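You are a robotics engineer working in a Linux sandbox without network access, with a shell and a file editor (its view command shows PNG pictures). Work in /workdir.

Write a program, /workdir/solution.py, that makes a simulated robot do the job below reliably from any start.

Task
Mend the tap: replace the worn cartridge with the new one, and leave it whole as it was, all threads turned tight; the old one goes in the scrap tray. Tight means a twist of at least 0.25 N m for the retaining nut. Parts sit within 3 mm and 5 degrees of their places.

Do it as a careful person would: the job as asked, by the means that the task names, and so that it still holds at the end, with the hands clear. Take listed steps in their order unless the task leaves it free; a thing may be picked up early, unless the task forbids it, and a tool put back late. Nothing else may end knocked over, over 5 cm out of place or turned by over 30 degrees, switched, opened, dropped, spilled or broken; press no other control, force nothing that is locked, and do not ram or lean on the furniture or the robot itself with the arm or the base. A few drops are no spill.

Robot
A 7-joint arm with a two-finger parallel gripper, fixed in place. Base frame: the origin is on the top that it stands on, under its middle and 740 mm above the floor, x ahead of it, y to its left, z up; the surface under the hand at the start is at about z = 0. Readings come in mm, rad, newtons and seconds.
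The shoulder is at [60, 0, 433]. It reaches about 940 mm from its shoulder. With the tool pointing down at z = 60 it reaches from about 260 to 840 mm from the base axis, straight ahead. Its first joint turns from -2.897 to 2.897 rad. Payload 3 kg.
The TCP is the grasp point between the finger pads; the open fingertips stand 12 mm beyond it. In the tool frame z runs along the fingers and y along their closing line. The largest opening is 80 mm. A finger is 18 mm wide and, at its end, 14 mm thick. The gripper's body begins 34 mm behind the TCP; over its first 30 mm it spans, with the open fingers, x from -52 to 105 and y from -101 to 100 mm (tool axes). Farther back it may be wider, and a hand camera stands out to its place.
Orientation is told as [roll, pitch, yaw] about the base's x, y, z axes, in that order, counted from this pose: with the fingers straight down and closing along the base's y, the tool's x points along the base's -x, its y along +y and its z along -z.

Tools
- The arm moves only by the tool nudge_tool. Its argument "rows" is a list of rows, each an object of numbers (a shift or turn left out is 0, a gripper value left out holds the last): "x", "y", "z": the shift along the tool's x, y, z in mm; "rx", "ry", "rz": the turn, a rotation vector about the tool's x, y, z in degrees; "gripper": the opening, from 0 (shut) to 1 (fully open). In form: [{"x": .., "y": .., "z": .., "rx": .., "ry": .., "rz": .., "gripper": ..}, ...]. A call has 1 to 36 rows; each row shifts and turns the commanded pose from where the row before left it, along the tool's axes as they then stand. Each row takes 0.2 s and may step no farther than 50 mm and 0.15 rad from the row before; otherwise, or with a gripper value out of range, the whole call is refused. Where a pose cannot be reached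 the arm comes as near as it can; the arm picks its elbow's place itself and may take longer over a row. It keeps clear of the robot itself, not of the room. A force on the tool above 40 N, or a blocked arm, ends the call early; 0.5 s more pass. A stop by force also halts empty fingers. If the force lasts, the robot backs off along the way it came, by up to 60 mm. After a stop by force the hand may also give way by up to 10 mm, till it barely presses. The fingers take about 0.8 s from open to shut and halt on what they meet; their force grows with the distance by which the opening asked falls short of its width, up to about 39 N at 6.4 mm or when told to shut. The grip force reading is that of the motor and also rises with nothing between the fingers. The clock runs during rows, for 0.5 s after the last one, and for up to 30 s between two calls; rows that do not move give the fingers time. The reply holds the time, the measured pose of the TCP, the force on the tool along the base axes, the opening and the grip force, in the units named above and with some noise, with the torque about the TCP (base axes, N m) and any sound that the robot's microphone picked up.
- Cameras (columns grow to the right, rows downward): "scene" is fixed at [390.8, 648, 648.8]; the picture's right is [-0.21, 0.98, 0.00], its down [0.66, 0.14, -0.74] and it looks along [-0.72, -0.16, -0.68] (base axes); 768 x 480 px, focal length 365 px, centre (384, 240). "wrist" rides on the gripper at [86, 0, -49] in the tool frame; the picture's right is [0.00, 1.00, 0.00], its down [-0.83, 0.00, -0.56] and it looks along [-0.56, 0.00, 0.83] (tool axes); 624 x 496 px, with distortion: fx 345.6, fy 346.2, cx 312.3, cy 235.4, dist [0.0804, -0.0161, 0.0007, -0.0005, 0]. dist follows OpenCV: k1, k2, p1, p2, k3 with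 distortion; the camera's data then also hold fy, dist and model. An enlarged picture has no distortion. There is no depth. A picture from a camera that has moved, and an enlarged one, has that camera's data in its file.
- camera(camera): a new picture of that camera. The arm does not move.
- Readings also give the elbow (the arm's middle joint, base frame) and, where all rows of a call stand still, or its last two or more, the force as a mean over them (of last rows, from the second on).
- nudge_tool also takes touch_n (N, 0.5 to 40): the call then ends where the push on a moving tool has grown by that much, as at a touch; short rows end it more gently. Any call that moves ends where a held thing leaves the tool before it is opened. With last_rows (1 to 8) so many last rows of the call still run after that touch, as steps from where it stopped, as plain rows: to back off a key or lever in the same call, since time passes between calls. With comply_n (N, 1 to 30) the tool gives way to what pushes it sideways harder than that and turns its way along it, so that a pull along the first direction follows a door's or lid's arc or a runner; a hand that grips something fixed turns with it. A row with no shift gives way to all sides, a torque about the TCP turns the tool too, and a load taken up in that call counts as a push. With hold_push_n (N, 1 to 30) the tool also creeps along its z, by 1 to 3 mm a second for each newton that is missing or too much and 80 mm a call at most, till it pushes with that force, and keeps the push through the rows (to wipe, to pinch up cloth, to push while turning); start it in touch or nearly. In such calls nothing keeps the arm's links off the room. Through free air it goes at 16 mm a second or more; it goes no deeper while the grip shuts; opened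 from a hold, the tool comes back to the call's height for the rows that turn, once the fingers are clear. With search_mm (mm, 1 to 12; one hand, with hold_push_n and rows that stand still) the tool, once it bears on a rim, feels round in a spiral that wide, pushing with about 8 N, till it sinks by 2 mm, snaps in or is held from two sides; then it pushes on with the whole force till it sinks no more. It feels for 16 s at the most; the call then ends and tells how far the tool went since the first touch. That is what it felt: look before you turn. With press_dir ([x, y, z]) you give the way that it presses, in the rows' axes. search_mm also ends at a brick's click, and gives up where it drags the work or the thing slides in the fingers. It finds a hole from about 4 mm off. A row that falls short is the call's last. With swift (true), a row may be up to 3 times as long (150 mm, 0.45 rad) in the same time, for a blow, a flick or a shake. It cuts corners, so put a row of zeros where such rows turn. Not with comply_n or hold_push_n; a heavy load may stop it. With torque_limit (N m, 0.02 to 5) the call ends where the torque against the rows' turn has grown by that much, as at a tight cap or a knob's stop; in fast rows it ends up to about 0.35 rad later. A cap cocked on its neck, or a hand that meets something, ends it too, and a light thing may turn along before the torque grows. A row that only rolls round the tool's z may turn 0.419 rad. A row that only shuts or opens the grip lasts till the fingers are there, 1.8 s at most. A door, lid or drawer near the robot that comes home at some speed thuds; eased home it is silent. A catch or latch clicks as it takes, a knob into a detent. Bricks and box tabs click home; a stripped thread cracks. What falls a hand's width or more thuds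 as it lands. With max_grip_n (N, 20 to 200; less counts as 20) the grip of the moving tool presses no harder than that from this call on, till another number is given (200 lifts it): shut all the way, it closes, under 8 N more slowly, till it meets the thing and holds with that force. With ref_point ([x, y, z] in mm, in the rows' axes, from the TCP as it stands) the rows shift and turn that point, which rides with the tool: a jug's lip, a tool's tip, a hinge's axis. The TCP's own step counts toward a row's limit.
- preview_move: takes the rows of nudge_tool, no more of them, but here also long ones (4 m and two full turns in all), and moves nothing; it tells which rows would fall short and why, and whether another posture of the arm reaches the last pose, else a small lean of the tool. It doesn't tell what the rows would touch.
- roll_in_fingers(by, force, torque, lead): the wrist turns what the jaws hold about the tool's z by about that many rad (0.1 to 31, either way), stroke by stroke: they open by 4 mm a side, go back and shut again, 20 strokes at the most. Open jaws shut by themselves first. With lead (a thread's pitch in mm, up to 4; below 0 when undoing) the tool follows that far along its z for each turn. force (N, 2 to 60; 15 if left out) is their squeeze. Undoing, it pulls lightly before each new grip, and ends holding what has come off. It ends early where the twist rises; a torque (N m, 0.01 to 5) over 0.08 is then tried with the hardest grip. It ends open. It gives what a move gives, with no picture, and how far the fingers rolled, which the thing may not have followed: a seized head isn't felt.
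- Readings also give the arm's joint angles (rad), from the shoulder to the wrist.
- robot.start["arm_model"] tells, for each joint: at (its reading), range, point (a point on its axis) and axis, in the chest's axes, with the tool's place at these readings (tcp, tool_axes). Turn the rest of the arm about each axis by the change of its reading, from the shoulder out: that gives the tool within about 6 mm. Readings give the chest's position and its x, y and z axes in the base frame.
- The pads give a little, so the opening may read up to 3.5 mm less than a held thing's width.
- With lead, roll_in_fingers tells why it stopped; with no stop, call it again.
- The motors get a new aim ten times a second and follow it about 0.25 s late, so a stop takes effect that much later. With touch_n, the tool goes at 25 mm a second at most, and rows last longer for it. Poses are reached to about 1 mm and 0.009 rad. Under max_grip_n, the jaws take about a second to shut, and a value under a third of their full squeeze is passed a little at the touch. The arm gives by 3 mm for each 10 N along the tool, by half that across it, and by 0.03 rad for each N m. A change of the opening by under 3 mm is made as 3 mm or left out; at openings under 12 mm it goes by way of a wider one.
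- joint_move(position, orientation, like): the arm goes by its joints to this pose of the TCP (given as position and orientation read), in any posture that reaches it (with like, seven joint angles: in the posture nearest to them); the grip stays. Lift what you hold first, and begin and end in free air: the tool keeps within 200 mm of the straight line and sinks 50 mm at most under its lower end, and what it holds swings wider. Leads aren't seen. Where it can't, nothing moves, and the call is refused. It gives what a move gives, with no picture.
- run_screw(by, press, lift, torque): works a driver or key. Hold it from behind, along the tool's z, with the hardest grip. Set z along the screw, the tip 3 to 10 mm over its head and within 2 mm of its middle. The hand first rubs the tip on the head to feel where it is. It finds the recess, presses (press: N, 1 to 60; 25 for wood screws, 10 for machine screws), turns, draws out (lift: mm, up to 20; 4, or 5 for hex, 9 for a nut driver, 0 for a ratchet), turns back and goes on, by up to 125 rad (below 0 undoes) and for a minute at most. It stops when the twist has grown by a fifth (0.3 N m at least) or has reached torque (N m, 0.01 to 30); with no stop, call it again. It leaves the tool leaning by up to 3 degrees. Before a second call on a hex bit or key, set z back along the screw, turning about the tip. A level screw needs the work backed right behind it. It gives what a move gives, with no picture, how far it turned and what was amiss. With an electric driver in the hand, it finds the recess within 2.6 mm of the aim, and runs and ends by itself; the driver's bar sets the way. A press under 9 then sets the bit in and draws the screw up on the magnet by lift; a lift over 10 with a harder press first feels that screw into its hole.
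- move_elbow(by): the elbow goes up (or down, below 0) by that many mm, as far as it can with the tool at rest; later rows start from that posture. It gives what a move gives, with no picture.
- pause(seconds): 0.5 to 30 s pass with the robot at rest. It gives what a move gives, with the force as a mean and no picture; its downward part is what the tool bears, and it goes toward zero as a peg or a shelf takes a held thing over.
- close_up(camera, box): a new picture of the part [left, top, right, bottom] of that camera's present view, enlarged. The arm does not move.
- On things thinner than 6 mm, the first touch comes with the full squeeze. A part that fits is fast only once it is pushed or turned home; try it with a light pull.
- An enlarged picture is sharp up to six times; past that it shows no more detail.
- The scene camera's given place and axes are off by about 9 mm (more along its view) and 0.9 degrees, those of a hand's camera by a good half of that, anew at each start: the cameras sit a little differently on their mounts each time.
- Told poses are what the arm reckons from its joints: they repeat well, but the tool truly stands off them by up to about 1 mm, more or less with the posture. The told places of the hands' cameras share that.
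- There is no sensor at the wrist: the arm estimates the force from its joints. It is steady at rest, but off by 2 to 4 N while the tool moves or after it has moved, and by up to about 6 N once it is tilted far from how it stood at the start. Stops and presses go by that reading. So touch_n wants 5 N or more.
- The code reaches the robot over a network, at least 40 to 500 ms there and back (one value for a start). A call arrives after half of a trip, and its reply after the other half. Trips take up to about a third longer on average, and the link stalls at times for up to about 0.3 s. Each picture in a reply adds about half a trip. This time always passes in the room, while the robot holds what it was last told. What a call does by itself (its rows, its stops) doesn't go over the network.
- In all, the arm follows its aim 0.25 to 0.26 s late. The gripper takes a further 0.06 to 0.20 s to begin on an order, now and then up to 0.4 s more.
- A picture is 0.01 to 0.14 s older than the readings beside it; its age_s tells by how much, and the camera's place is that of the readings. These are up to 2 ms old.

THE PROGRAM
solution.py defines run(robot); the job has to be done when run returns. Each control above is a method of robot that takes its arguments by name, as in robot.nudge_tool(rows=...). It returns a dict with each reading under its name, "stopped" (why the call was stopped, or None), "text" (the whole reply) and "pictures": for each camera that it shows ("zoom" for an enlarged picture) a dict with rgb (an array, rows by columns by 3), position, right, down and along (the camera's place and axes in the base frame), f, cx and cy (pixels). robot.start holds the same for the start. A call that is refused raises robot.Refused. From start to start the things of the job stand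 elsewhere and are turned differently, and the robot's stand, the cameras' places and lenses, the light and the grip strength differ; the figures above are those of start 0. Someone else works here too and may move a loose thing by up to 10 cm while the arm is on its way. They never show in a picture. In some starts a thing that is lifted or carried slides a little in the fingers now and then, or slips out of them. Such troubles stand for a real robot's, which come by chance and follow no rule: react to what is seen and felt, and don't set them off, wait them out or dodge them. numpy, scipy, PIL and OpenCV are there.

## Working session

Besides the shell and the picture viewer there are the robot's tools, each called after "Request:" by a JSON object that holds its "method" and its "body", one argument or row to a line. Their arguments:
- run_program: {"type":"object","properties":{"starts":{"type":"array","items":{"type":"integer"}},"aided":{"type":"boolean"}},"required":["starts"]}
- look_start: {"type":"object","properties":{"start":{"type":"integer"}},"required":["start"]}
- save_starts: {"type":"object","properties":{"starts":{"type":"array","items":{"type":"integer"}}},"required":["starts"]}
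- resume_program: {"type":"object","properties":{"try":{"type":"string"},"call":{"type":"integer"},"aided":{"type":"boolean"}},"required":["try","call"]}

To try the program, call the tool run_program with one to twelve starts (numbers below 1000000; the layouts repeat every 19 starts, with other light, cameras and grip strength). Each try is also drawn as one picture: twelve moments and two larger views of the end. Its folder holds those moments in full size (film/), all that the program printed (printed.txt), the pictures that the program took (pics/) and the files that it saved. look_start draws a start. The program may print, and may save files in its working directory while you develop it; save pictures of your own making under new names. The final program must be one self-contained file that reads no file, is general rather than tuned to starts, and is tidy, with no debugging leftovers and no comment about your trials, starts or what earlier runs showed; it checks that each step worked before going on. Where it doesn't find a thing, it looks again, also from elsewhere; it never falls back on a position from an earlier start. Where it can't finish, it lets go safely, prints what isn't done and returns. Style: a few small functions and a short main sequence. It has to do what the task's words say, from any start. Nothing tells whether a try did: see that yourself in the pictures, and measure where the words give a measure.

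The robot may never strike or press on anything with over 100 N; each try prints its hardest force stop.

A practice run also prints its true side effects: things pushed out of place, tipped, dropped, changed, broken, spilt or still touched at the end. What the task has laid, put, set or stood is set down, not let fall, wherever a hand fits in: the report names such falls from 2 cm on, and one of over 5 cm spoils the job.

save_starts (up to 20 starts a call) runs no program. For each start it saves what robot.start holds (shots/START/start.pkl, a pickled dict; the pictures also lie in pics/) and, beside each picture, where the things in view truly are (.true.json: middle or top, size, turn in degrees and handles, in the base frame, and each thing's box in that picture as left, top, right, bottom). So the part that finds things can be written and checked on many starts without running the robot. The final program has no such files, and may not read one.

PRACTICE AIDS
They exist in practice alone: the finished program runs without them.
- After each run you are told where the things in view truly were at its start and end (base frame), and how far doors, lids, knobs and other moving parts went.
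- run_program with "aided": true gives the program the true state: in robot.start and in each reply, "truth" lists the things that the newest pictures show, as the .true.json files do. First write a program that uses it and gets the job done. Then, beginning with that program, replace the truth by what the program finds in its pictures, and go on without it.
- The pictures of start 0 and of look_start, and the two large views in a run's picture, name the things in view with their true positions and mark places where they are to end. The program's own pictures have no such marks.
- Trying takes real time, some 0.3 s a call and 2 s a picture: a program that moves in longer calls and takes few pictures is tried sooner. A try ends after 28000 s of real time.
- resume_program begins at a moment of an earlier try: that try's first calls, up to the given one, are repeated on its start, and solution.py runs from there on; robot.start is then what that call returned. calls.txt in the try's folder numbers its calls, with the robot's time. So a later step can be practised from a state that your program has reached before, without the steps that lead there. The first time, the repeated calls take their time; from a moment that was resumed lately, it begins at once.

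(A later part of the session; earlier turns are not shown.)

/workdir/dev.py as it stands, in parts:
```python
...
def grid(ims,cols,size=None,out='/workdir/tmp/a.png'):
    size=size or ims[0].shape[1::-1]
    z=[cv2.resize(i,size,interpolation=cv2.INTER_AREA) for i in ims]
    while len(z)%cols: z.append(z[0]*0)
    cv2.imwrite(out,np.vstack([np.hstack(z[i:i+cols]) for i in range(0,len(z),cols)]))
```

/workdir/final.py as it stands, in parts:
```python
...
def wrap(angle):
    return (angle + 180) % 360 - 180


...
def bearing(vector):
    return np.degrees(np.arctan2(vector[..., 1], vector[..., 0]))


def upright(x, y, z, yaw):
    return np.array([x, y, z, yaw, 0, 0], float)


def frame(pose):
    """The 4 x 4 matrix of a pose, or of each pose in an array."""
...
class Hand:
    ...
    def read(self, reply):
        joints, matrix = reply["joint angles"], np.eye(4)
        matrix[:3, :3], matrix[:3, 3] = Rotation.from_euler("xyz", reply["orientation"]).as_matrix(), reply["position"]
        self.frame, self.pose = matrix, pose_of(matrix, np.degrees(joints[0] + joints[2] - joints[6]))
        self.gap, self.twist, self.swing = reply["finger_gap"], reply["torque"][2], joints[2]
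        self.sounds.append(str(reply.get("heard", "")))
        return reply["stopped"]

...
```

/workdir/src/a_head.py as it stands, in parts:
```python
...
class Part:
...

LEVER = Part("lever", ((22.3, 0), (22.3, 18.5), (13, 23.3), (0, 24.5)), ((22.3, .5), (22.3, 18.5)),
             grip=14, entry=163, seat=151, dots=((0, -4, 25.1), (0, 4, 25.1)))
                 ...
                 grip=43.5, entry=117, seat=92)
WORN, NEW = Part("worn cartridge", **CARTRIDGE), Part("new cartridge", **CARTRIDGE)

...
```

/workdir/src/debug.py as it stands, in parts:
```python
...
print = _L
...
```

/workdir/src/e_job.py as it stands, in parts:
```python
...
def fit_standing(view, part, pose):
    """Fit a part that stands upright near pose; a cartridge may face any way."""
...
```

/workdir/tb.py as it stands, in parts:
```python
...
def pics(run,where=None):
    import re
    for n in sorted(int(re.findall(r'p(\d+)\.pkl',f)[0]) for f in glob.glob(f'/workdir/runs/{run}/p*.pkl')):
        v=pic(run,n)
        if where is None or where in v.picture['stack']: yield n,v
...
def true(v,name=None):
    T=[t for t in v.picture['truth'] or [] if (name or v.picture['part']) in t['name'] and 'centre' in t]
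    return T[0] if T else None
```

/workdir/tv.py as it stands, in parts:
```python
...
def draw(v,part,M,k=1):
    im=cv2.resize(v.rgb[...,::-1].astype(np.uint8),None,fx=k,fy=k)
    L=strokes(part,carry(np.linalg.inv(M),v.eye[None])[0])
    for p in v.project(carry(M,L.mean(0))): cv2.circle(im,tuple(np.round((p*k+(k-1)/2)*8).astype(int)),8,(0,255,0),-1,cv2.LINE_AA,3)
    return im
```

```bash
cd /workdir; cat src/c_hand.py src/d_bench.py
```

```text
# ---------------------------------------------------------------- the arm

SHOULDER = np.array([60, 0])
HIGH = 235                      # TCP height at which anything held clears the tap
WRIST_RANGE = (-100, 190)       # the hand's yaw, counted from the arm's direction
TOOL_AXES = np.array([-1, 1, -1])
ROW_KEYS = ("x", "y", "z", "rx", "ry", "rz")


def polar(pose):
    return np.r_[np.hypot(*(pose[:2] - SHOULDER)), bearing(pose[:2] - SHOULDER), pose[2:]]


def cartesian(pose):
    return np.r_[SHOULDER + pose[0] * heading(pose[1]), pose[2:]]


def wrist_yaw(place, yaw):
    """The same yaw, counted so that it lies nearest to the middle of the wrist's range."""
    middle = bearing(place[..., :2] - SHOULDER) + np.mean(WRIST_RANGE)
    return middle + wrap(yaw - middle)


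def wrist_strain(place, yaw):
    """0 in the middle of the wrist's range, 1 at its ends."""
    return abs(wrap(yaw - bearing(place[..., :2] - SHOULDER) - np.mean(WRIST_RANGE))) / (np.ptp(WRIST_RANGE) / 2)


class Hand:
    """The arm, its gripper and its camera."""

    def __init__(self, robot):
        self.robot, self.mount, self.sounds = robot, np.zeros(6), []
        self.read(robot.start)

    def read(self, reply):
        joints, matrix = reply["joint angles"], np.eye(4)
        matrix[:3, :3], matrix[:3, 3] = Rotation.from_euler("xyz", reply["orientation"]).as_matrix(), reply["position"]
        self.frame, self.pose = matrix, pose_of(matrix, np.degrees(joints[0] + joints[2] - joints[6]))
        self.gap, self.twist, self.swing = reply["finger_gap"], reply["torque"][2], joints[2]
        self.sounds.append(str(reply.get("heard", "")))
        return reply["stopped"]

    def nudge(self, rows, **options):
        """Run any number of rows; tells why they were stopped, if they were."""
        for first in range(0, len(rows), 36):
            stopped = self.read(self.robot.nudge_tool(rows=rows[first:first + 36], **options))
            if stopped:
                return stopped
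        return None

    def follow(self, path, **options):
        frames, rows = frame(path), []
        for step in np.linalg.inv(frames[:-1]) @ frames[1:]:
            turn = Rotation.from_matrix(step[:3, :3]).as_rotvec(degrees=True)
            rows.append(dict(zip(ROW_KEYS, np.r_[step[:3, 3] * TOOL_AXES, turn * TOOL_AXES].tolist())))
        return self.nudge(rows, **options)

    def rows_to(self, goal, step):
        way = goal - self.pose
        return int(max(np.linalg.norm(way[:3]) / step, np.linalg.norm(way[3:]) / 8)) + 1

    def line(self, goal, step=35, **options):
        return self.follow(np.linspace(self.pose, goal, self.rows_to(goal, step) + 1), **options)

    def level(self, z, step=35, **options):
        return self.line(np.r_[self.pose[:2], z, self.pose[3:]], step, **options)

    def settle(self, goal, within=1.):
        """Go to a pose, and correct what the arm stays short by."""
        for _ in range(4):
            if self.line(goal):
                raise Trouble("the arm was stopped on its way")
            if (abs(self.pose - goal) < within * np.array([1, 1, 2, 1.5, 1.5, 1.5])).all():
                return
        if np.linalg.norm(self.pose - goal) > 6:
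            raise Trouble("the arm cannot reach a place")

    def travel(self, goal):
        """Rise, swing round the shoulder over everything, and end over the goal."""
        if self.pose[2] < HIGH - 10:
            self.level(HIGH)
        goal = np.r_[goal[:2], max(goal[2], HIGH), wrist_yaw(goal, goal[3]), goal[4:]]
        self.raise_elbow()
        arc = np.linspace(polar(self.pose), polar(goal), self.rows_to(goal, 35) + 1)
        self.follow([cartesian(pose) for pose in arc])
        self.raise_elbow()
        if np.linalg.norm(self.pose - goal) > 3:
            self.settle(goal, 2)

    def raise_elbow(self):
        if abs(self.swing) > .4:
            self.read(self.robot.move_elbow(by=150))

    def roll(self, angle, step=22, **options):
        """Turn about the fingers; a positive angle is counter-clockwise seen from above."""
        count = int(abs(angle) / step) + 1
        return self.nudge([{"rz": float(-angle / count)}] * count, **options)

    def fingers(self, gap):
        self.nudge([{"gripper": float(min(gap / 80, 1))}, {"x": 0}])

    def look(self, point=None, half=0):
        """The camera's whole view, or an enlarged one of half mm to each side of a point."""
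        size, box = np.array([624, 496]), [0, 0, 624, 496]
        if point is not None:
            camera = dict(zip(("right", "down", "along"), CAMERA_AXES @ self.frame[:3, :3].T), rgb=np.zeros(1),
                          position=carry(self.frame, CAMERA_PLACE)[0], f=345.6, cx=312, cy=240)
            view = View(camera, self.mount)
            reach = np.minimum(size * half * view.scale(point) / size[1], size / 2)
            middle = np.clip(view.project(point), reach, size - reach)
            box = np.r_[middle - reach, middle + reach].round().astype(int).tolist()
        return View(self.robot.close_up(camera="wrist", box=box)["pictures"]["zoom"], self.mount)


CAMERA_PLACE = np.array([[-86, 0, 49]])
CAMERA_AXES = np.array([[0, 1, 0], [.826, 0, .564], [.564, 0, -.826]])


# ---------------------------------------------------------------- finding the things on the table

CELL = 5
FLOOR_PLAN = level_grid([100, 0, 0], 900, CELL)
WITHIN_REACH = abs(np.linalg.norm(FLOOR_PLAN[..., :2] - SHOULDER, axis=-1) - 550) < 330
DOT_HEIGHT = LEVER.seat + LEVER.dots[0][2]
MOUNT_VIEWS = ((45, 0, 0, 330), (45, 70, 0, 250), (-45, 0, 60, 300), (-45, 0, 0, 230), (0, 0, 0, 205),
               (90, 0, 0, 230), (135, 0, -60, 300), (135, 70, 0, 250), (170, 0, 0, 205))


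def seen_from_above(view, image, z):
    """An image of a view laid on the floor plan at a height; NaN where the view does not reach."""
    return view.sample(image, FLOOR_PLAN + [0, 0, z], outside=np.nan)


def survey_pose(direction):
    """A high pose that looks out over the table, kept clear of the robot's pole."""
    return cartesian(upright(350, np.clip(direction, -140, 95), 390, direction))


def wood_blocks(view):
    """Places that are browner than the table around them, as the tap's block is."""
    red, yellow = cv2.split(seen_from_above(view, view.tints(), 30))
    seen = np.float32(np.isfinite(red) & (red < .55))
    brown = np.nan_to_num(np.clip(np.minimum(red + .08, yellow), .1, .45)) * seen

    def mean(*radii):
        weights = disc(*np.divide(radii, CELL))
        share = cv2.filter2D(seen, -1, weights)
        return np.where(share > .3, cv2.filter2D(brown, -1, weights) / np.maximum(share, .3), np.nan)

    score = np.nan_to_num(mean(60) - mean(130, 90)) * WITHIN_REACH
    return [FLOOR_PLAN[tuple(cell)] for cell in peaks(score, 25, .04)[:3]]


def search_tap(hand):
    """Sweep the table until a wooden block with the lever's dots over it shows; gives their middle."""
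    first = min(polar(hand.pose)[1], 95)
    for direction in first + np.array([0, -35, 35, 70, -70, -105, -140, -175, -210]):
        hand.travel(survey_pose(np.clip(direction, -140, 130)))
        for place in wood_blocks(hand.look()):
            top = place + [0, 0, DOT_HEIGHT]
            dots = find_dots(hand.look(top, 105), top, 100)
            if dots is not None:
                return dots.mean(0)
    raise Trouble("the tap was not found")


def calibrate(hand, top):
    """Look at the dots from all round to fit the camera's mount; gives the tap's axis and its spout's way."""
    sightings, direction = [], polar(top)[1]
    hand.travel(upright(*top[:2], 330, direction + 45))
    for turn, ahead, left, z in MOUNT_VIEWS:
        yaw = direction + turn
        hand.line(upright(*top[:2] + ahead * heading(yaw) + left * heading(yaw + 90), z, yaw))
        hand.raise_elbow()
        view = hand.look(top, 40)
        dots = find_dots(view, top, 28)
        if dots is not None:
            sightings.append((view, view.project(dots)))
            top, spout = dots.mean(0), bearing(dots[1] - dots[0]) - 90
    if len(sightings) < 6:
        raise Trouble("the lever could not be measured")

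    def misses(guess):
        dots = carry(frame(upright(*guess[6:8], LEVER.seat, guess[8])), np.array(LEVER.dots))
        return np.ravel([(view.remount(guess[:6]).project(dots) - seen) / view.scale(top) for view, seen in sightings])

    best = least_squares(misses, np.r_[np.zeros(6), top[:2], spout], loss="soft_l1", f_scale=.3)
    if np.median(abs(best.fun)) > .5:
        raise Trouble("the views of the lever do not agree")
    hand.mount = best.x[:6]
    return upright(*best.x[6:8], 0, best.x[8])


class Bench:
    """What is known of the table: the tap, the tray, the loose parts and where it is bare."""

    def __init__(self, hand):
        self.hand, self.places, self.tray = hand, {}, None
        self.tap = calibrate(hand, search_tap(hand))
        self.bare = np.zeros(FLOOR_PLAN.shape[:2], bool)
        views = self.survey()
        around = abs(np.linalg.norm(FLOOR_PLAN - self.tap[:3], axis=-1) - 150) < 40
        self.tint = np.nanmedian([seen_from_above(view, view.tints(), 0)[around] for view in views], axis=(0, 1))
        for view in views:
            self.note(view)
        self.tray = self.find_colour(views, "red", 35, 14)
        self.places[NEW] = upright(*self.find_colour(views, "blue", 12, 25), 0, 0)

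    def survey(self):
        views, direction = [], polar(self.tap)[1]
        for pose in (survey_pose(direction - 22), survey_pose(direction + 22),
                     cartesian(upright(600, direction, 390, direction + 180))):
            self.hand.travel(pose)
            views.append(self.hand.look())
        return views

    def colours(self, view):
        """Which pixels show bare table, and which the red or the blue of the things on it."""
        red, yellow = cv2.split(view.tints() - self.tint)
        return {"bare": np.float32(np.hypot(red, yellow) < .08), "red": np.float32(red > .5),
                "blue": np.float32((red < -.3) & (yellow < -.4))}

    def note(self, view):
        bare = seen_from_above(view, self.colours(view)["bare"], 0) > .9
        self.bare |= ndimage.binary_opening(bare, iterations=2)

    def find_colour(self, views, colour, size, z):
        """The middle of the strongest patch of a colour that has bare table about it."""
        near_table = ndimage.distance_transform_edt(~self.bare) * CELL < 3 * size
        patches = [np.nan_to_num(seen_from_above(view, self.colours(view)[colour], z)) for view in views]
        score = ndimage.gaussian_filter(np.mean(patches, 0), size / CELL) * near_table * WITHIN_REACH
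        found = peaks(score, 9, .1)
        return FLOOR_PLAN[tuple(found[0])][:2] if len(found) else None

    def obstacles(self, but=None):
        """Upright columns (x, y, radius, top) that the hand has to keep clear of."""
        ahead = (FLOOR_PLAN[..., :2] - self.tap[:2]) @ heading(self.tap[3]) > 120
        on_plate = (abs(FLOOR_PLAN[..., :2] - [-27, 47]) < 180).all(-1)
        tall = ndimage.binary_opening(~self.bare, disc(85 / CELL) > 0, border_value=1)
        tall = ndimage.binary_dilation(tall, iterations=25 // CELL, mask=~self.bare) & ~ahead | on_plate
        outline = tall & ~ndimage.binary_erosion(tall, border_value=1)
        columns = [(x, y, 5, 300) for x, y, _ in FLOOR_PLAN[outline][::3]]
        columns += [(*self.tap[:2], 30, 185), (*self.tap[:2], 80, 36), (*self.tray, 85, 28)]
        columns += [(*self.tap[:2] + far * heading(self.tap[3]), 16, 185) for far in range(40, 141, 20)]
        for part, pose in self.places.items():
            if part is not but:
                columns.append((*pose[:2], part.radius + 3, part.height))
                if part is LEVER:
                    columns += [(*pose[:2] + far * heading(pose[3]), 12, 32) for far in (35, 55, 75)]
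        return np.array(columns)

    def clearance(self, part, places, yaws, foot=0):
        """The room (mm) that the hand has when it holds a part at each of these places and yaws."""
        columns = self.obstacles(but=part)
        columns = columns[(columns[:, :2] != self.tray).any(1) | (foot == 0)]
        away = columns[:, :2] - places[:, None, :2]
        ahead, left = (np.einsum("pck,pk->pc", away, heading(yaws + turn)) for turn in (0, 90))
        boxes = [(-part.radius, part.radius, part.radius + 32, -part.grip), (-105, 52, 101, 34)]
        boxes += [(0, 85, 12, -part.grip)] * (part is LEVER)
        room = np.inf
        for back, front, side, bottom in boxes:
            beside = np.hypot(ahead - np.clip(ahead, back, front), left - np.clip(left, -side, side)) - columns[:, 2]
            over = foot + part.grip + bottom - columns[:, 3]
            room = np.minimum(room, np.maximum(beside, 2 * over).min(1))
        return room

    def best_yaw(self, part, place, foot=0, liking=lambda yaws: 0):
        yaws = np.arange(0, 360, 5.)
        room = self.clearance(part, np.tile(place[:2], (len(yaws), 1)), yaws, foot)
        strain = wrist_strain(place, yaws)
        return yaws[np.argmax(np.minimum(room, 25) - 5 * strain - 200 * (strain > 1) + liking(yaws))]

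    def free_spot(self, part, near, turns=range(-45, 136, 30)):
        """A place and a yaw at which to stand a part: on bare table, with room, not far from near."""
        border = (ndimage.distance_transform_edt(self.bare) * CELL)[::3, ::3]
        cells = FLOOR_PLAN[::3, ::3, :2]
        radius, far = (np.linalg.norm(cells - centre[:2], axis=-1) for centre in (SHOULDER, near))
        usable = (border > part.radius + 12) & (radius > 330) & (radius < 720) & (far < 400)
        if not usable.any():
            raise Trouble("there is no room on the table")
        places = np.repeat(cells[usable], len(turns), 0)
        yaws = bearing(places - SHOULDER) + np.tile(turns, usable.sum())
        score = np.repeat(.2 * np.minimum(border, 70)[usable] - .04 * far[usable], len(turns))
        score += np.minimum(self.clearance(part, places, yaws), 35) - 3 * wrist_strain(places, yaws)
        if NEW in self.places and part is not NEW:
            score += .3 * np.minimum(np.linalg.norm(places - self.places[NEW][:2], axis=1), 130)
        best = np.argmax(score)
        return upright(*places[best], 0, yaws[best])
```

```bash
cd /workdir; cat src/e_job.py src/debug.py build.sh; cat dev.py tv.py tb.py x1.py
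```

```text
# ---------------------------------------------------------------- locating parts

def candidates(view, part, centre, half):
    """Places within half mm of centre where the part may stand, the likeliest first."""
    if part is LEVER:
        dots = find_dots(view, np.r_[centre[:2], LEVER.dots[0][2]], half)
        return [] if dots is None else [upright(*dots.mean(0)[:2], 0, bearing(dots[1] - dots[0]) - 90)]
    grid = level_grid([0, 0, 0], half, 2)
    edges, base = view.edges(1.2 * view.scale(np.r_[centre[:2], 0])), frame(upright(*centre[:2], 0, 0))
    score = agreement(view, edges, part, base, np.pad(grid.reshape(-1, 3), ((0, 0), (0, 3)))).mean(1)
    return [upright(*centre[:2] + grid[tuple(cell)][:2], 0, 0) for cell in peaks(score.reshape(grid.shape[:2]), 9, .5)[:3]]


def fit_standing(view, part, pose):
    """Fit a part that stands upright near pose; a cartridge may face any way."""
    matrix, score = fit(view, part, pose, [5, 5, 0, 4 * (part is LEVER), 0, 0])
    pose = pose_of(matrix, pose[3])
    if part.boxes:
        edges = view.edges(max(1, .3 * view.scale(pose[:3])))
        turned = [upright(*pose[:3], yaw) for yaw in range(0, 360, 3)]
        votes = [(agreement(view, edges, part, frame(p), np.zeros((1, 6))) - 1).sum() for p in turned]
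        matrix, score = fit(view, part, turned[np.argmax(votes)], [1, 1, 0, 4, 0, 0])
        pose = pose_of(matrix, pose[3])
    return pose, score


def watch_pose(place, yaw):
    """A pose from which the camera has a place in the middle of its view."""
    pose = polar(upright(*place[:2] - 40 * heading(yaw), HIGH, yaw))
    return cartesian(np.r_[np.clip(pose[0], 320, 740), pose[1:]])


def locate(bench, part):
    """Find where a part stands now, looking from several sides of where it was."""
    hand, last = bench.hand, bench.places[part]
    for turn in (0, 90, -45, 160):
        hand.travel(watch_pose(last, polar(last)[1] + turn))
        centre = np.r_[last[:2], part.height / 2]
        for guess in candidates(hand.look(centre, 125), part, centre, 120):
            pose, score = fit_standing(hand.look(guess[:3] + [0, 0, part.height / 2], 50), part, guess)
            if score > 2:
                bench.places[part] = pose
                return pose
    raise Trouble(f"the {part.name} was not found")


# ---------------------------------------------------------------- handling parts

def width(part):
    return 2 * part.radius


def over(part, pose):
    """The hand's pose for gripping a part that stands at pose."""
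    return pose + [0, 0, part.grip, 0, 0, 0]


def grasp(hand, part, pose, grip):
    """Come down over a part that stands at pose and shut the fingers; gives the part's frame in the hand."""
    hand.fingers(width(part) + 18)
    hand.travel(grip)
    grip = np.r_[grip[:3], wrist_yaw(grip, grip[3]), grip[4:]]
    hand.settle(np.r_[grip[:2], pose[2] + part.height + 25, grip[3:]])
    hand.look(pose[:3] + [0, 0, part.height / 2], 45)
    if hand.line(grip + [0, 0, 3, 0, 0, 0], touch_n=10):
        raise Trouble(f"the fingers met something by the {part.name}")
    hand.line(grip)
    held = np.linalg.inv(hand.frame) @ frame(pose)
    held[1, 3] = 0
    hand.fingers(0)
    return held


def holds(hand, part):
    return abs(hand.gap - width(part) + 1) < 4


def measure_held(hand, part, held):
    """Where the part sits in the hand now."""
    if not holds(hand, part):
        raise Trouble(f"the {part.name} slipped out")
    view = hand.look(hand.pose[:3] - [0, 0, part.grip / 4], 38)
    fit(view, part, pose_of(hand.frame @ held, 0), [2, 2, 2, 0, 0, 0])
    return held


def hand_pose(hand, held, pose):
    """The hand's pose that brings the held part to pose."""
    goal = pose_of(frame(pose) @ np.linalg.inv(held), 0)
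    return np.r_[goal[:3], wrist_yaw(goal, goal[3]), goal[4:]]


def foot_height(hand, held):
    return (hand.frame @ held)[2, 3]


def let_go(hand, part):
    hand.fingers(width(part) + 16)
    hand.level(HIGH)


def set_down(hand, part, held, spot):
    hand.travel(hand_pose(hand, held, spot))
    held = measure_held(hand, part, held)
    hand.settle(hand_pose(hand, held, spot + [0, 0, 8, 0, 0, 0]), 2)
    if not hand.level(hand.pose[2] - 16, 1.2, touch_n=5):
        raise Trouble(f"the {part.name} met no ground")
    let_go(hand, part)


def working_yaw(bench, part):
    """The hand's yaw for a part on the tap."""
    if part is LEVER:
        return bench.tap[3]
    return polar(bench.tap)[1] + (-45 if part is NUT else 45)


def take_off(bench, part):
    """Take a part off the tap; gives its frame in the hand."""
    hand = bench.hand
    pose = upright(*bench.tap[:2], part.seat, working_yaw(bench, part))
    held = grasp(hand, part, pose, over(part, pose))
    measure_held(hand, part, held)
    if part is NUT:
        unscrew(hand)
    elif hand.level(hand.pose[2] + 14, 2.5):
        raise Trouble(f"the {part.name} does not come off")
    hand.level(HIGH, 20)
    return measure_held(hand, part, held)


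def new_bite(hand, angle, rise):
    """Open, turn the empty hand and grip the nut again."""
    hand.fingers(width(NUT) + 12)
    hand.roll(angle)
    hand.raise_elbow()
    hand.line(rise)
    hand.fingers(0)


def unscrew(hand):
    start = hand.pose.copy()
    for stroke in range(1, 15):
        if hand.roll(180):
            raise Trouble("the nut does not turn")
        if stroke >= 8:
            z = hand.pose[2]
            if not hand.level(z + 8, 1, touch_n=8):
                return
            hand.level(z)
        new_bite(hand, -180, start + [0, 0, min(stroke, 8) * .75, 0, 0, 0])
    raise Trouble("the nut does not come off")


def screw_on(hand):
    start = hand.pose.copy()
    for stroke in range(1, 14):
        slack = hand.twist
        if hand.roll(-180, 22 if stroke < 8 else 4, torque_limit=.4):
            print("tight", stroke, hand.pose[3] - start[3], hand.twist - slack)
            return
        new_bite(hand, 180, start - [0, 0, min(stroke, 8) * .75 - 1, 0, 0, 0])
    raise Trouble("the nut does not get tight")


def pick_up(bench, part):
    """Find a part on the table and lift it; gives its frame in the hand."""
    hand, pose = bench.hand, locate(bench, part)
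    if polar(pose)[0] > 755:
        direction = polar(pose)[1]
        held = grasp(hand, part, pose, np.r_[over(part, pose)[:3], direction + 180, 25 * heading(direction - 90)])
        spot = bench.free_spot(part, pose, turns=[180])
        spot[3] += pose[3] - direction - 180
        set_down(hand, part, held, spot)
        bench.places[part] = spot
        pose = locate(bench, part)
    if part is LEVER:
        yaw = pose[3]
    elif part is NEW:
        yaw = bench.best_yaw(part, pose, liking=lambda yaws: -.08 * abs(wrap(yaws + 180 - pose[3]))
                             - 100 * (wrist_strain(bench.tap, yaws + bench.tap[3] - pose[3]) > 1))
    else:
        yaw = pose[3] = bench.best_yaw(part, pose)
    held = grasp(hand, part, pose, over(part, upright(*pose[:3], yaw)))
    measure_held(hand, part, held)
    del bench.places[part]
    hand.level(HIGH, 25)
    return measure_held(hand, part, held)


def insert(bench, part, held):
    """Lower a held part into its fit on the tap."""
    hand = bench.hand
    yaw = bench.tap[3] if part in (NEW, LEVER) else polar(bench.tap)[1] + (135 if part is NUT else 45)
    rest = part.seat + {NUT: 6, DOME: 1.5, LEVER: 1.5}.get(part, 0)
    hand.travel(hand_pose(hand, held, upright(*bench.tap[:2], 180, yaw)))
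    for shift in ((0, 0), (1, 0), (-1, 0), (0, 1), (0, -1)):
        held = measure_held(hand, part, held)
        x, y = bench.tap[:2] + shift
        for z, within in ((175, 1), (part.entry + 10, 1), (part.entry + 3, .35)):
            hand.settle(hand_pose(hand, held, upright(x, y, z, yaw)), within)
        hand.line(hand_pose(hand, held, upright(x, y, rest - 5, yaw)), 1.3, touch_n=5)
        print(part.name, shift, foot_height(hand, held) - rest)
        if foot_height(hand, held) < rest + 2.5:
            return
        hand.level(hand.pose[2] + 190 - foot_height(hand, held))
    raise Trouble(f"the {part.name} does not go in")


def press_home(bench, part):
    """Press the dome or the lever with the fingertips till it clicks."""
    hand, top = bench.hand, part.seat + part.height + 12
    hand.fingers(width(part) + 16)
    hand.level(top + 12)
    hand.fingers(30 if part is DOME else 0)
    hand.level(top + 5)
    hand.sounds.clear()
    hand.level(top - 12, 1, touch_n=28)
    print(part.name, hand.sounds, hand.pose[2] - top)
    hand.level(HIGH)


def height_on_tap(bench, part):
    """How far a part on the tap stands above its seat, and how sure that is."""
    hand = bench.hand
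    pose = upright(*bench.tap[:2], part.seat, bench.tap[3])
    matrix, score = fit(hand.look(pose[:3] + [0, 0, part.height * .7], 40), part, pose, [1, 1, 4, 0, 0, 0])
    return matrix[2, 3] - part.seat, score


def run(robot):
    hand = Hand(robot)
    bench = Bench(hand)
    for part in (LEVER, DOME, RING, NUT):
        spot = bench.free_spot(part, bench.tap)
        set_down(hand, part, take_off(bench, part), spot)
        bench.places[part] = spot
    set_down(hand, WORN, take_off(bench, WORN), upright(*bench.tray, 4, bench.best_yaw(WORN, bench.tray, 4)))
    for part in (NEW, NUT, RING, DOME, LEVER):
        insert(bench, part, pick_up(bench, part))
        if part is NUT:
            screw_on(hand)
        if part in (DOME, LEVER):
            press_home(bench, part)
        else:
            let_go(hand, part)
        print(part.name, height_on_tap(bench, part))


# ================================================================ development wrapper (not in the final file)
import pickle, time, traceback, builtins, inspect, os
np.set_printoptions(precision=2, suppress=True, linewidth=200)
_log = open("log.txt", "w")
_state = dict(n=0, t=0, depth=0, truth={})
def _L(*a): builtins.print("%6.1f" % _state["t"], " " * _state["depth"], *a, file=_log, flush=True)
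print = _L
def _short(v):
    if isinstance(v, Part): return v.name
    if isinstance(v, View): return "pic%d" % v.picture.get("n", -1)
    if isinstance(v, np.ndarray): return ("M" + str(pose_of(v, 0)) if v.shape == (4, 4) else str(v)) if v.size <= 16 else "arr"
    if isinstance(v, (tuple, list)): return "(" + ", ".join(_short(x) for x in v[:6]) + ")"
    if isinstance(v, float): return "%.2f" % v
    return str(v) if isinstance(v, (int, str, bool, type(None), np.bool_)) else "_"
class _Proxy:
    def __init__(s, robot): s.r, s.start, s.Refused = robot, robot.start, robot.Refused
    def __getattr__(s, name):
        def call(**kw):
            r = getattr(s.r, name)(**kw); _state["n"] += 1; _state["t"] = r.get("time_s", _state["t"])
            if "position" in r: _state["last"] = r
            if name == "close_up":
                P = r["pictures"]["zoom"]; P["n"] = _state["n"]; last = _state.get("last", s.start)
                rec = dict(P, rgb=cv2.imencode(".jpg", P["rgb"], [cv2.IMWRITE_JPEG_QUALITY, 97, cv2.IMWRITE_JPEG_SAMPLING_FACTOR, cv2.IMWRITE_JPEG_SAMPLING_FACTOR_444])[1], tcp=last["position"], ori=last["orientation"], gap=last["finger_gap"], truth=r.get("truth"),
                           mount=_state["hand"].mount, stack=[f.function for f in inspect.stack()[1:6]], part=_state.get("part"))
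                pickle.dump(rec, open("p%d.pkl" % _state["n"], "wb"))
                tr = [t for t in r.get("truth") or [] if "centre" in t and "leaflet" not in t["name"] and _state["truth"].get(t["name"]) != t]
                _state["truth"].update({t["name"]: t for t in tr})
                _L("#%d pic" % _state["n"], *["| %s %s y%d t%d z%s" % (t["name"].split()[-1], t["centre"], t["yaw"], t["tilt"], t["foot_top_z"][0]) for t in tr])
            else:
                o = {k: v for k, v in kw.items() if k != "rows"}
                extra = {k[:25]: str(v)[:90] for k, v in r.items() if k not in ('mean force', 'text', 'time_s', 'position', 'orientation', 'ft_force', 'torque', 'finger_gap', 'gripper_force', 'joint angles', 'elbow', 'chest position', 'chest axes', 'pictures', 'truth', 'stopped', 'arm_model', "joints allow a turn about the tool's z of") and not k.startswith("stop")}
                j = r["joint angles"]; M = np.eye(4); M[:3, :3] = Rotation.from_euler("xyz", r["orientation"]).as_matrix(); M[:3, 3] = r["position"]
                _L("#%d %s%d" % (_state["n"], name[:6], len(kw.get("rows", []))), o or "", pose_of(M, np.degrees(j[0] + j[2] - j[6])).round(1), "F", r["ft_force"], "Tz", r["torque"][2], "gap", r["finger_gap"], "q3 %.1f" % j[2], (r["stopped"] or "")[:110], extra or "")
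            return r
        return call
def _trace(owner, name):
    f = getattr(owner, name) if owner else globals()[name]
    def g(*a, **k):
        for x in a:
            if isinstance(x, Part): _state["part"] = x.name
        quiet = name in ("fit", "find_dots", "candidates", "free_spot", "best_yaw")
        head = name + "(" + ", ".join(x for x in map(_short, a) if x != "_") + ")"
        if not quiet: _L(">", head)
        _state["depth"] += 1
        try: r = f(*a, **k)
        finally: _state["depth"] -= 1
        if quiet or r is not None: _L("<", head if quiet else name, "=", _short(r))
        return r
    setattr(owner, name, g) if owner else globals().__setitem__(name, g)
for _n, _f in list(globals().items()):
    if inspect.isfunction(_f) and not _n.startswith("_") and _n != "print" and (_n in ("fit", "find_dots", "candidates", "fit_standing") or (_f.__code__.co_varnames[:1] in (("hand",), ("bench",)) and _n not in ("holds", "hand_pose", "foot_height", "working_yaw"))): _trace(None, _n)
for _n in ("free_spot", "best_yaw"): _trace(Bench, _n)
_init = Hand.__init__
def _init2(s, robot): _state["hand"] = s; _init(s, robot)
Hand.__init__ = _init2
_run = run
def run(robot):
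    try: _run(_Proxy(robot)); builtins.print("returned")
    except Exception as e:
        _L(traceback.format_exc()); builtins.print("FAILED", repr(e), _state.get("part"))
#!/bin/sh
cat src/[a-e]_*.py > final.py
if [ "$1" = final ]; then cp final.py solution.py; else cat final.py src/debug.py > solution.py; fi
python3 -m py_compile solution.py && wc -l final.py
import pickle,glob,cv2,numpy as np
from scipy.optimize import least_squares
from scipy.spatial.transform import Rotation as Rot
np.set_printoptions(precision=2,suppress=True,linewidth=170)
STARTS=list(range(19))
def load(run,name): return pickle.load(open(glob.glob(f'/workdir/runs/{run}')[0]+f'/{name}.pkl','rb'))
def ds(s,name): return load(f'01[89]_start{s}' if s else '020_start0',name)
def truth(s):
    import json
    T={x['name']:x for x in json.load(open(f'/workdir/shots/{s}/pics/000_scene.true.json'))['things'] if 'centre' in x}
    for x in json.load(open(f'/workdir/shots/{s}/pics/000_scene.true.json'))['things']:
        if 'top' in x and x['name'] not in T: T[x['name']]=dict(x,centre=x['top'][:2]+[14])
    if s:
        for n in('s0','s1','s2'):
            T.update({x['name']:x for x in ds(s,n)['truth'] or [] if 'centre' in x})
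    return T
def grid(ims,cols,size=None,out='/workdir/tmp/a.png'):
    size=size or ims[0].shape[1::-1]
    z=[cv2.resize(i,size,interpolation=cv2.INTER_AREA) for i in ims]
    while len(z)%cols: z.append(z[0]*0)
    cv2.imwrite(out,np.vstack([np.hstack(z[i:i+cols]) for i in range(0,len(z),cols)]))
from dev import *
import time
exec(open('src/a_head.py').read()); exec(open('src/b_vision.py').read())
def mount(s):
    m=np.load(f'/workdir/tmp/m{s}.npy')[:6].copy(); m[:3]+=.9*np.array([0,.564,.826]); return m
def draw(v,part,M,k=1):
    im=cv2.resize(v.rgb[...,::-1].astype(np.uint8),None,fx=k,fy=k)
    L=strokes(part,carry(np.linalg.inv(M),v.eye[None])[0])
    for p in v.project(carry(M,L.mean(0))): cv2.circle(im,tuple(np.round((p*k+(k-1)/2)*8).astype(int)),8,(0,255,0),-1,cv2.LINE_AA,3)
    return im
from tv import *
exec(open('src/c_hand.py').read()); exec(open('src/d_bench.py').read())
def pic(run,n):
    P=pickle.load(open(f'/workdir/runs/{run}/p{n}.pkl','rb')); P['rgb']=cv2.imdecode(P['rgb'],1)
    H=np.eye(4); H[:3,:3]=Rotation.from_euler('xyz',P['ori']).as_matrix(); H[:3,3]=P['tcp']; P['H']=H
    return View(P,P['mount'])
def pics(run,where=None):
    import re
    for n in sorted(int(re.findall(r'p(\d+)\.pkl',f)[0]) for f in glob.glob(f'/workdir/runs/{run}/p*.pkl')):
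        v=pic(run,n)
        if where is None or where in v.picture['stack']: yield n,v
PARTS={p.name:p for p in(LEVER,DOME,RING,NUT,WORN,NEW)}
def true(v,name=None):
    T=[t for t in v.picture['truth'] or [] if (name or v.picture['part']) in t['name'] and 'centre' in t]
    return T[0] if T else None
def job(robot):
    hand = Hand(robot); bench = Bench(hand)
    d = polar(bench.tap)[1]
    hand.travel(upright(*bench.tap[:2], 290, d + 45))
    print("ZERO")
    for i in range(5): hand.nudge([{"x": 0}])
    print("STEPS")
    for k in ("x", "y"):
        for v in (.4, .4, .4, .4, -.4, -.4, -.4, -.4): hand.nudge([{k: v}, {"x": 0}])
    print("DOWN")
    for i in range(8): hand.nudge([{"z": 1.3}] * 2)
    print("DOWNFAST")
    for i in range(4): hand.nudge([{"z": 10}])
    print("END")
    T = {t["name"]: t for t in robot.start["truth"] if "centre" in t}
    pose = locate(bench, NEW); NEW.grip = 41.5
    if polar(pose)[0] > 755:
        direction = polar(pose)[1]; grip = np.r_[over(NEW, pose)[:3], direction + 180, 25 * heading(direction - 90)]
    else:
        grip = over(NEW, upright(*pose[:3], bench.best_yaw(NEW, pose, liking=lambda yaws: -.08 * abs(wrap(yaws + 180 - pose[3])))))
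    held = grasp(hand, NEW, pose, grip)
    def inhand(): hand.look(hand.pose[:3] - [0, 0, 15], 40); return holds(hand, NEW)
    inhand(); a = np.r_[grip[:2], HIGH, hand.pose[3:]]
    spot = bench.free_spot(NEW, bench.tap); b = np.r_[spot[:2], HIGH, hand.pose[3:]]
    for z in (80, 150, HIGH):
        if hand.level(z) or not inhand(): break
    else:
        for i in range(8):
            if hand.line(a if i % 2 else b) or not inhand(): break
    if not holds(hand, NEW):
        print("DROPPED"); here = hand.pose.copy(); hand.fingers(80)
        for turn in (0, 90, 170):
            hand.travel(watch_pose(here, polar(here)[1] + turn)); r = hand.look()
            for t in r.picture.get("truth") or []: pass
            hand.look(np.r_[here[:2], 20], 125)
run = job
```

```bash
cd /workdir; python3 - <<'E'
import re
s=open('src/a_head.py').read()
a=s.index('LEVER = Part('); b=s.index('WORN, NEW =')
s=s[:a]+'''LEVER = Part("lever", ((22.2, 0), (22.2, 18.4), (21, 19.8), (13, 23.3), (0, 24.5)),
             ((22.15, .7), (22.2, 18.4), (21, 19.8)),
             grip=14, entry=163, seat=151, dots=((0, -4, 25.1), (0, 4, 25.1)))
DOME = Part("dome", ((28, 0), (28, 33), (25.8, 40.4), (20.5, 44.9)),
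            ((28.1, 0), (27.9, 33), (25.8, 40.4), (20.5, 44.9), (17.7, 44.9)), grip=30, entry=136, seat=104)
RING = Part("limiter ring", ((16.3, 0), (16.3, 8.4), (15.75, 9.1)), ((16.2, .3), (16.4, 8.4), (15.75, 9.1), (13.05, 9)),
            grip=14, entry=145, seat=136)
NUT = Part("retaining nut", ((24.9, 0), (24.9, 27.4), (24.3, 28.2)), ((24.8, .8), (24.3, 28.2), (12.9, 28.2)),
           grip=27, entry=122, seat=108)
CARTRIDGE = dict(outline=((17.5, 0), (17.5, 39.5), (17.1, 40), (12.05, 40.01), (12.05, 53), (11.1, 54)),
                 rims=((17.4, .2), (17.5, 3.6), (17.45, 7.8), (17.1, 40), (12.1, 40), (12.05, 53), (11.1, 54)),
                 boxes=(((-4.3, -4.3, 54), (4.3, 4.3, 74)), ((17, -2.4, .3), (20.2, 2.4, 23))),
                 grip=41.5, entry=117, seat=92)
'''+s[b:]
open('src/a_head.py','w').write(s)
E
cat t6.py | head -50; ls runs/021_start19 | head -30; ls runs
```

```text
from tb import *
def heat(v,c,z0,rs,zs,span):
    J=v.edges(1.); a0=np.arctan2(*(v.eye[:2]-c)[::-1]); th=a0+np.linspace(-span,span,80)
    H=np.zeros((len(zs),len(rs)))
    for i,z in enumerate(zs):
        f=lambda t:v.project(np.stack(np.broadcast_arrays(c[0]+rs[:,None]*np.cos(t),c[1]+rs[:,None]*np.sin(t),z+z0),-1))
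        u=f(th).astype(np.float32); t=f(th+.01)-u; t/=np.linalg.norm(t,axis=-1,keepdims=True)
        j=cv2.remap(J,u,None,cv2.INTER_LINEAR)
        gt=np.maximum(0,j[...,0]*t[...,0]**2+2*j[...,1]*t[...,0]*t[...,1]+j[...,2]*t[...,1]**2); gn=np.maximum(0,j[...,0]+j[...,2]-gt)
        H[i]=np.log((gn+1e-4)/(gt+1e-4)).mean(1)
    return H
def report(name,items,zr,rr):
    rs=np.arange(*rr,.1); zs=np.arange(*zr,.15)
    for span in (1.1,np.pi):
        H=np.mean([heat(v,c,z0,rs,zs,span) for v,c,z0 in items],0)
        pk=np.argwhere((H==ndimage.maximum_filter(H,(7,5)))&(H>.8)); pk=sorted(pk,key=lambda p:-H[tuple(p)])[:9]
        print(name,len(items),span>2,' '.join('(%.1f,%.1f|%.1f)'%(rs[p[1]],zs[p[0]],H[tuple(p)]) for p in pk))
import re
items={k:[] for k in PARTS}
for r in ('021_start19','021_start21','021_start26','021_start28'):
    L=open(f'runs/{r}/log.txt').read(); c=np.array(re.search(r'calibrate = \[(.*?)\]',L).group(1).split(),float)[:2]
    for n,v in pics(r,'take_off'):
        p=PARTS[v.picture['part']]
        if v.picture['tcp'][2]<225 or 'grasp' in v.picture['stack']: items[p.name].append((v,c,p.seat))
for k,p in PARTS.items():
    if items[k]: report(k,items[k],(-3,p.outline[-1][1]+3),(10,p.radius+1.5))
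# cartridge: axis from silhouettes in all views
its=[]
for s in (19,21,40,41,42,43,44,46,48,50):
    r=f'022_start{s}'; vs=[v for n,v in pics(r) if v.picture['part']=='new cartridge' and ('grasp' in v.picture['stack'] or v.picture['stack'][1]=='locate') and v.f>500]
    c=np.array(re.search(r'locate = \[(.*?)\]',open(f'runs/{r}/log.txt').read()).group(1).split(),float)[:2]
    vs=vs[-2:]; E=[v.edges(1.5) for v in vs]; sil=Part('s',((17.4,8),(17.4,37),(12.1,37.01),(12.1,52)),((12.1,52.5),(17.3,39.3)),0,0,0)
    g=level_grid([0,0,0],2,.1).reshape(-1,3); o=np.pad(g,((0,0),(0,3)))
    S=sum(agreement(v,e,sil,frame(upright(*c,0,0)),o).mean(1) for v,e in zip(vs,E)); c=c+g[np.argmax(S)][:2]
    its+=[(v,c,0) for v in vs]
report('new',its,(-3,56),(10,19))
calls.txt
film
film.png
log.txt
p10.pkl
p12.pkl
p137.pkl
p14.pkl
p141.pkl
p151.pkl
p155.pkl
p158.pkl
p16.pkl
p162.pkl
p170.pkl
p171.pkl
p177.pkl
p18.pkl
p181.pkl
p183.pkl
p187.pkl
p193.pkl
p2.pkl
p20.pkl
p202.pkl
p211.pkl
p219.pkl
p23.pkl
p27.pkl
p29.pkl
002_start0
003_start0
004_start0
005_start0
006_start0
007_start0
008_start0
009_start0
010_start0
011_start0
012_start0
013_start0
014_start0
015_start0
016_start0
017_start0
018_start1
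018_start10
018_start13
018_start15
018_start17
018_start18
018_start2
018_start3
018_start5
018_start6
018_start7
018_start9
019_start0
019_start11
019_start12
019_start14
019_start16
019_start4
019_start8
020_start0
021_start19
021_start21
021_start26
021_start28
022_start19
022_start21
022_start28
022_start40
022_start41
022_start42
022_start43
022_start44
022_start46
022_start48
022_start49
022_start50
```

```bash
cd /workdir; cat > t7.py <<'E'
from tb import *
import sys
ims=[]
for s in STARTS[:12]:
    try:
        P=ds(s,'n1')
    except Exception as e: print(s,e); continue
    ims.append(np.ascontiguousarray(P['rgb'][...,::-1]))
grid(ims,4,(416,330))
E
python3 t7.py
```

```text
1 [Errno 2] No such file or directory: '/workdir/runs/018_start1/n1.pkl'
9 [Errno 2] No such file or directory: '/workdir/runs/018_start9/n1.pkl'
11 [Errno 2] No such file or directory: '/workdir/runs/019_start11/n1.pkl'
```

View /workdir/tmp/a.png

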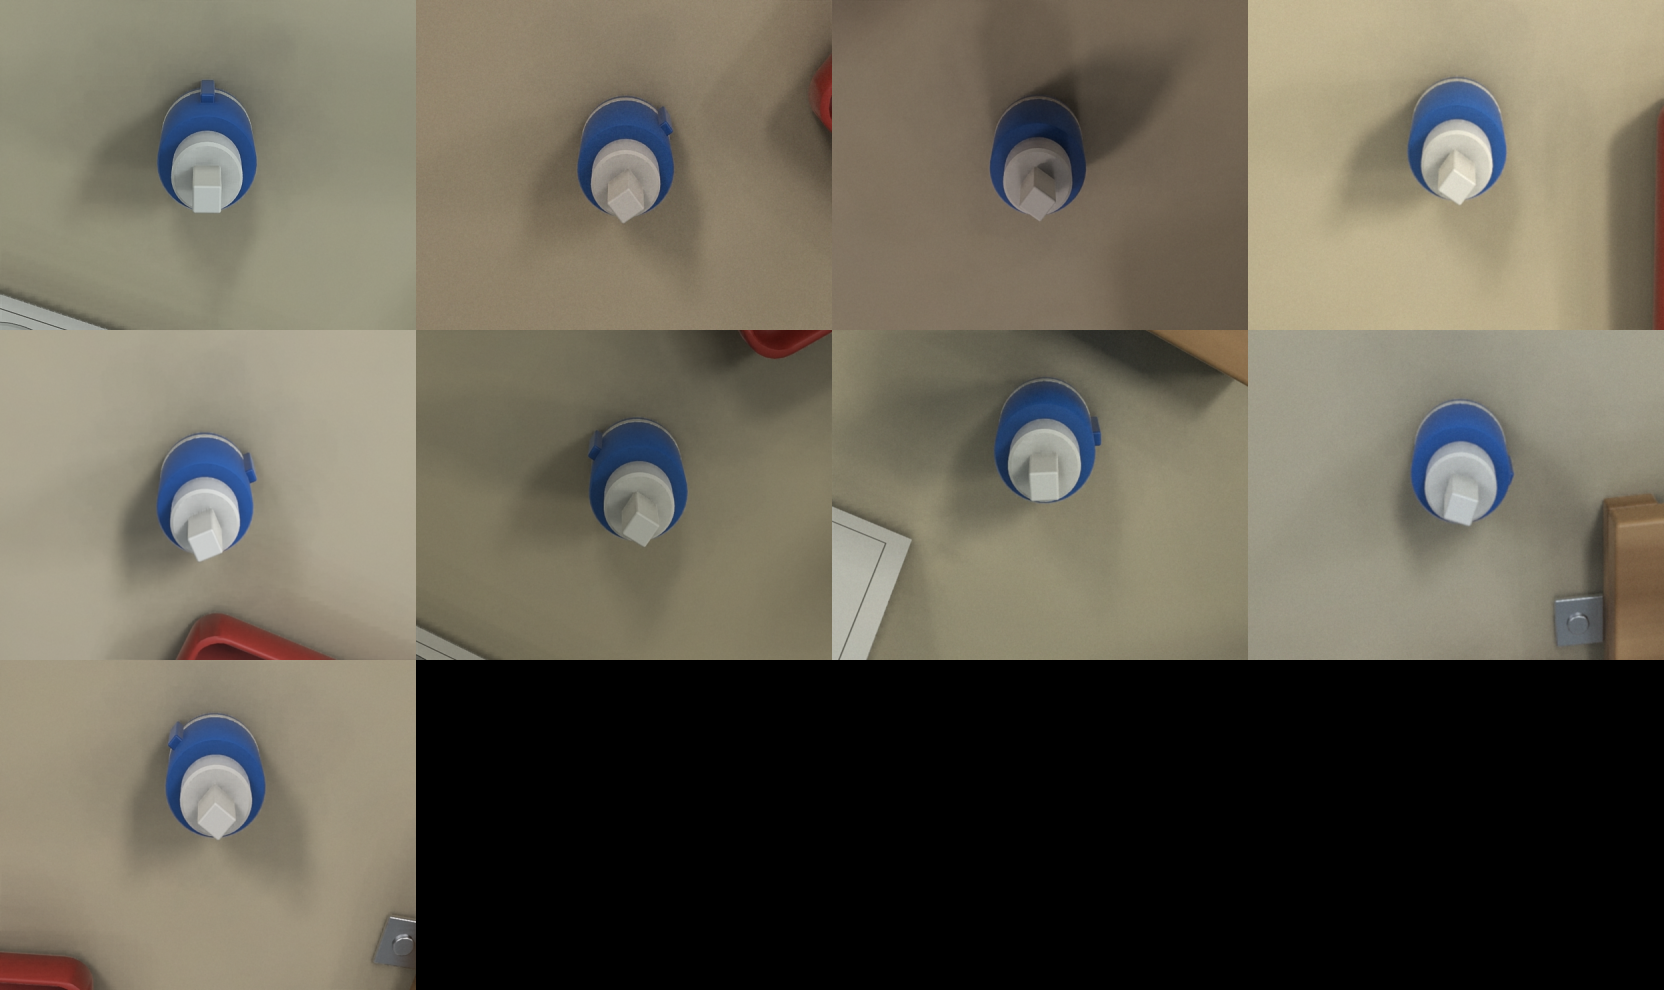

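```bash
cd /workdir; cat > t7.py <<'E'
from tb import *
exec(open('src/e_job.py').read())
import re
ims=[]
for s in (19,21,28,40,41,42,43,44,48,49,50):
    r=f'022_start{s}'
    vs=[(n,v) for n,v in pics(r) if v.picture['part']=='new cartridge' and ('grasp' in v.picture['stack'] or v.picture['stack'][1]=='locate') and v.f>500]
    m=re.search(r'locate = \[(.*?)\]',open(f'runs/{r}/log.txt').read())
    if not m: continue
    c=np.array(m.group(1).split(),float)
    for n,v in vs[-2:]:
        t=true(v)
        p,sc=fit_standing(v,NEW,upright(*c[:2],0,0))
        print(s,n,v.picture['stack'][1],p[:4],round(sc,2),t and (t['centre'],t['yaw']), t and round(wrap(p[3]-t['yaw']+90),1), 'rel cam',round(wrap(p[3]-bearing(v.eye-p[:3]))))
        ims.append(draw(v,NEW,frame(p)))
grid(ims,6,(312,248))
E
time python3 t7.py
```

```text
19 68 locate [ -6.05 545.07  -0.    38.37] 3.84 ([-4.0, 545.0, 37.0], 126.0) 2.4 rel cam 120
19 72 grasp [ -6.17 545.1    0.    35.21] 3.75 ([-4.0, 545.0, 37.0], 126.0) -0.8 rel cam 11
21 67 locate [ 667.27 -181.69    0.   -128.59] 3.6 ([668.0, -182.0, 37.0], -41.0) 2.4 rel cam 66
21 71 grasp [ 666.66 -181.82    0.   -128.38] 3.76 ([668.0, -182.0, 37.0], -41.0) 2.6 rel cam 165
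28 66 locate [687.34 513.94   0.   -67.62] 3.71 ([689.0, 513.0, 37.0], 20.0) 2.4 rel cam 75
28 71 grasp [686.46 513.62   0.   -68.53] 3.43 ([689.0, 513.0, 37.0], 20.0) 1.5 rel cam -102
40 68 locate [ 668.3  -182.54    0.   -128.14] 3.52 ([668.0, -182.0, 37.0], -41.0) 2.9 rel cam 68
40 73 grasp [ 668.89 -182.09    0.   -129.99] 3.22 ([668.0, -182.0, 37.0], -41.0) 1.0 rel cam 2
41 67 locate [ 280.76  224.36    0.   -140.35] 3.48 ([280.0, 224.0, 37.0], -50.0) -0.4 rel cam -6
41 72 grasp [ 281.05  224.31    0.   -139.48] 3.59 ([280.0, 224.0, 37.0], -50.0) 0.5 rel cam -49
42 72 locate [686.47 -55.22   0.    81.66] 3.89 ([685.0, -54.0, 37.0], 170.0) 1.7 rel cam -94
42 76 grasp [686.45 -55.24   0.    81.74] 3.67 ([685.0, -54.0, 37.0], 170.0) 1.7 rel cam -82
43 69 locate [ 663.55 -261.25    0.   -151.09] 3.54 ([663.0, -261.0, 37.0], -60.0) -1.1 rel cam 53
43 73 grasp [ 663.23 -260.85    0.   -150.13] 4.0 ([663.0, -261.0, 37.0], -60.0) -0.1 rel cam -57
44 69 locate [347.07 370.51   0.    50.73] 3.83 ([347.0, 372.0, 37.0], 140.0) 0.7 rel cam 179
44 73 grasp [346.76 370.57   0.    51.25] 4.18 ([347.0, 372.0, 37.0], 140.0) 1.3 rel cam 74
48 82 locate [ 294.04 -472.29    0.    -71.37] 3.85 ([293.0, -473.0, 37.0], 16.0) 2.6 rel cam 171
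48 87 grasp [ 293.67 -471.67    0.    -73.71] 3.7 ([293.0, -473.0, 37.0], 16.0) 0.3 rel cam -6
49 74 locate [558.8  561.87  -0.   134.5 ] 3.82 ([556.0, 563.0, 37.0], -137.0) 1.5 rel cam -94
49 78 grasp [558.95 562.06   0.   133.75] 3.53 ([556.0, 563.0, 37.0], -137.0) 0.7 rel cam -52
50 71 locate [ 658.99  260.95    0.   -140.94] 3.3 ([659.0, 259.0, 37.0], -52.0) 1.1 rel cam 16
50 75 grasp [ 658.97  261.4     0.   -140.2 ] 3.51 ([659.0, 259.0, 37.0], -52.0) 1.8 rel cam 0
real	0m31.867s
user	0m31.585s
sys	0m0.883s
```

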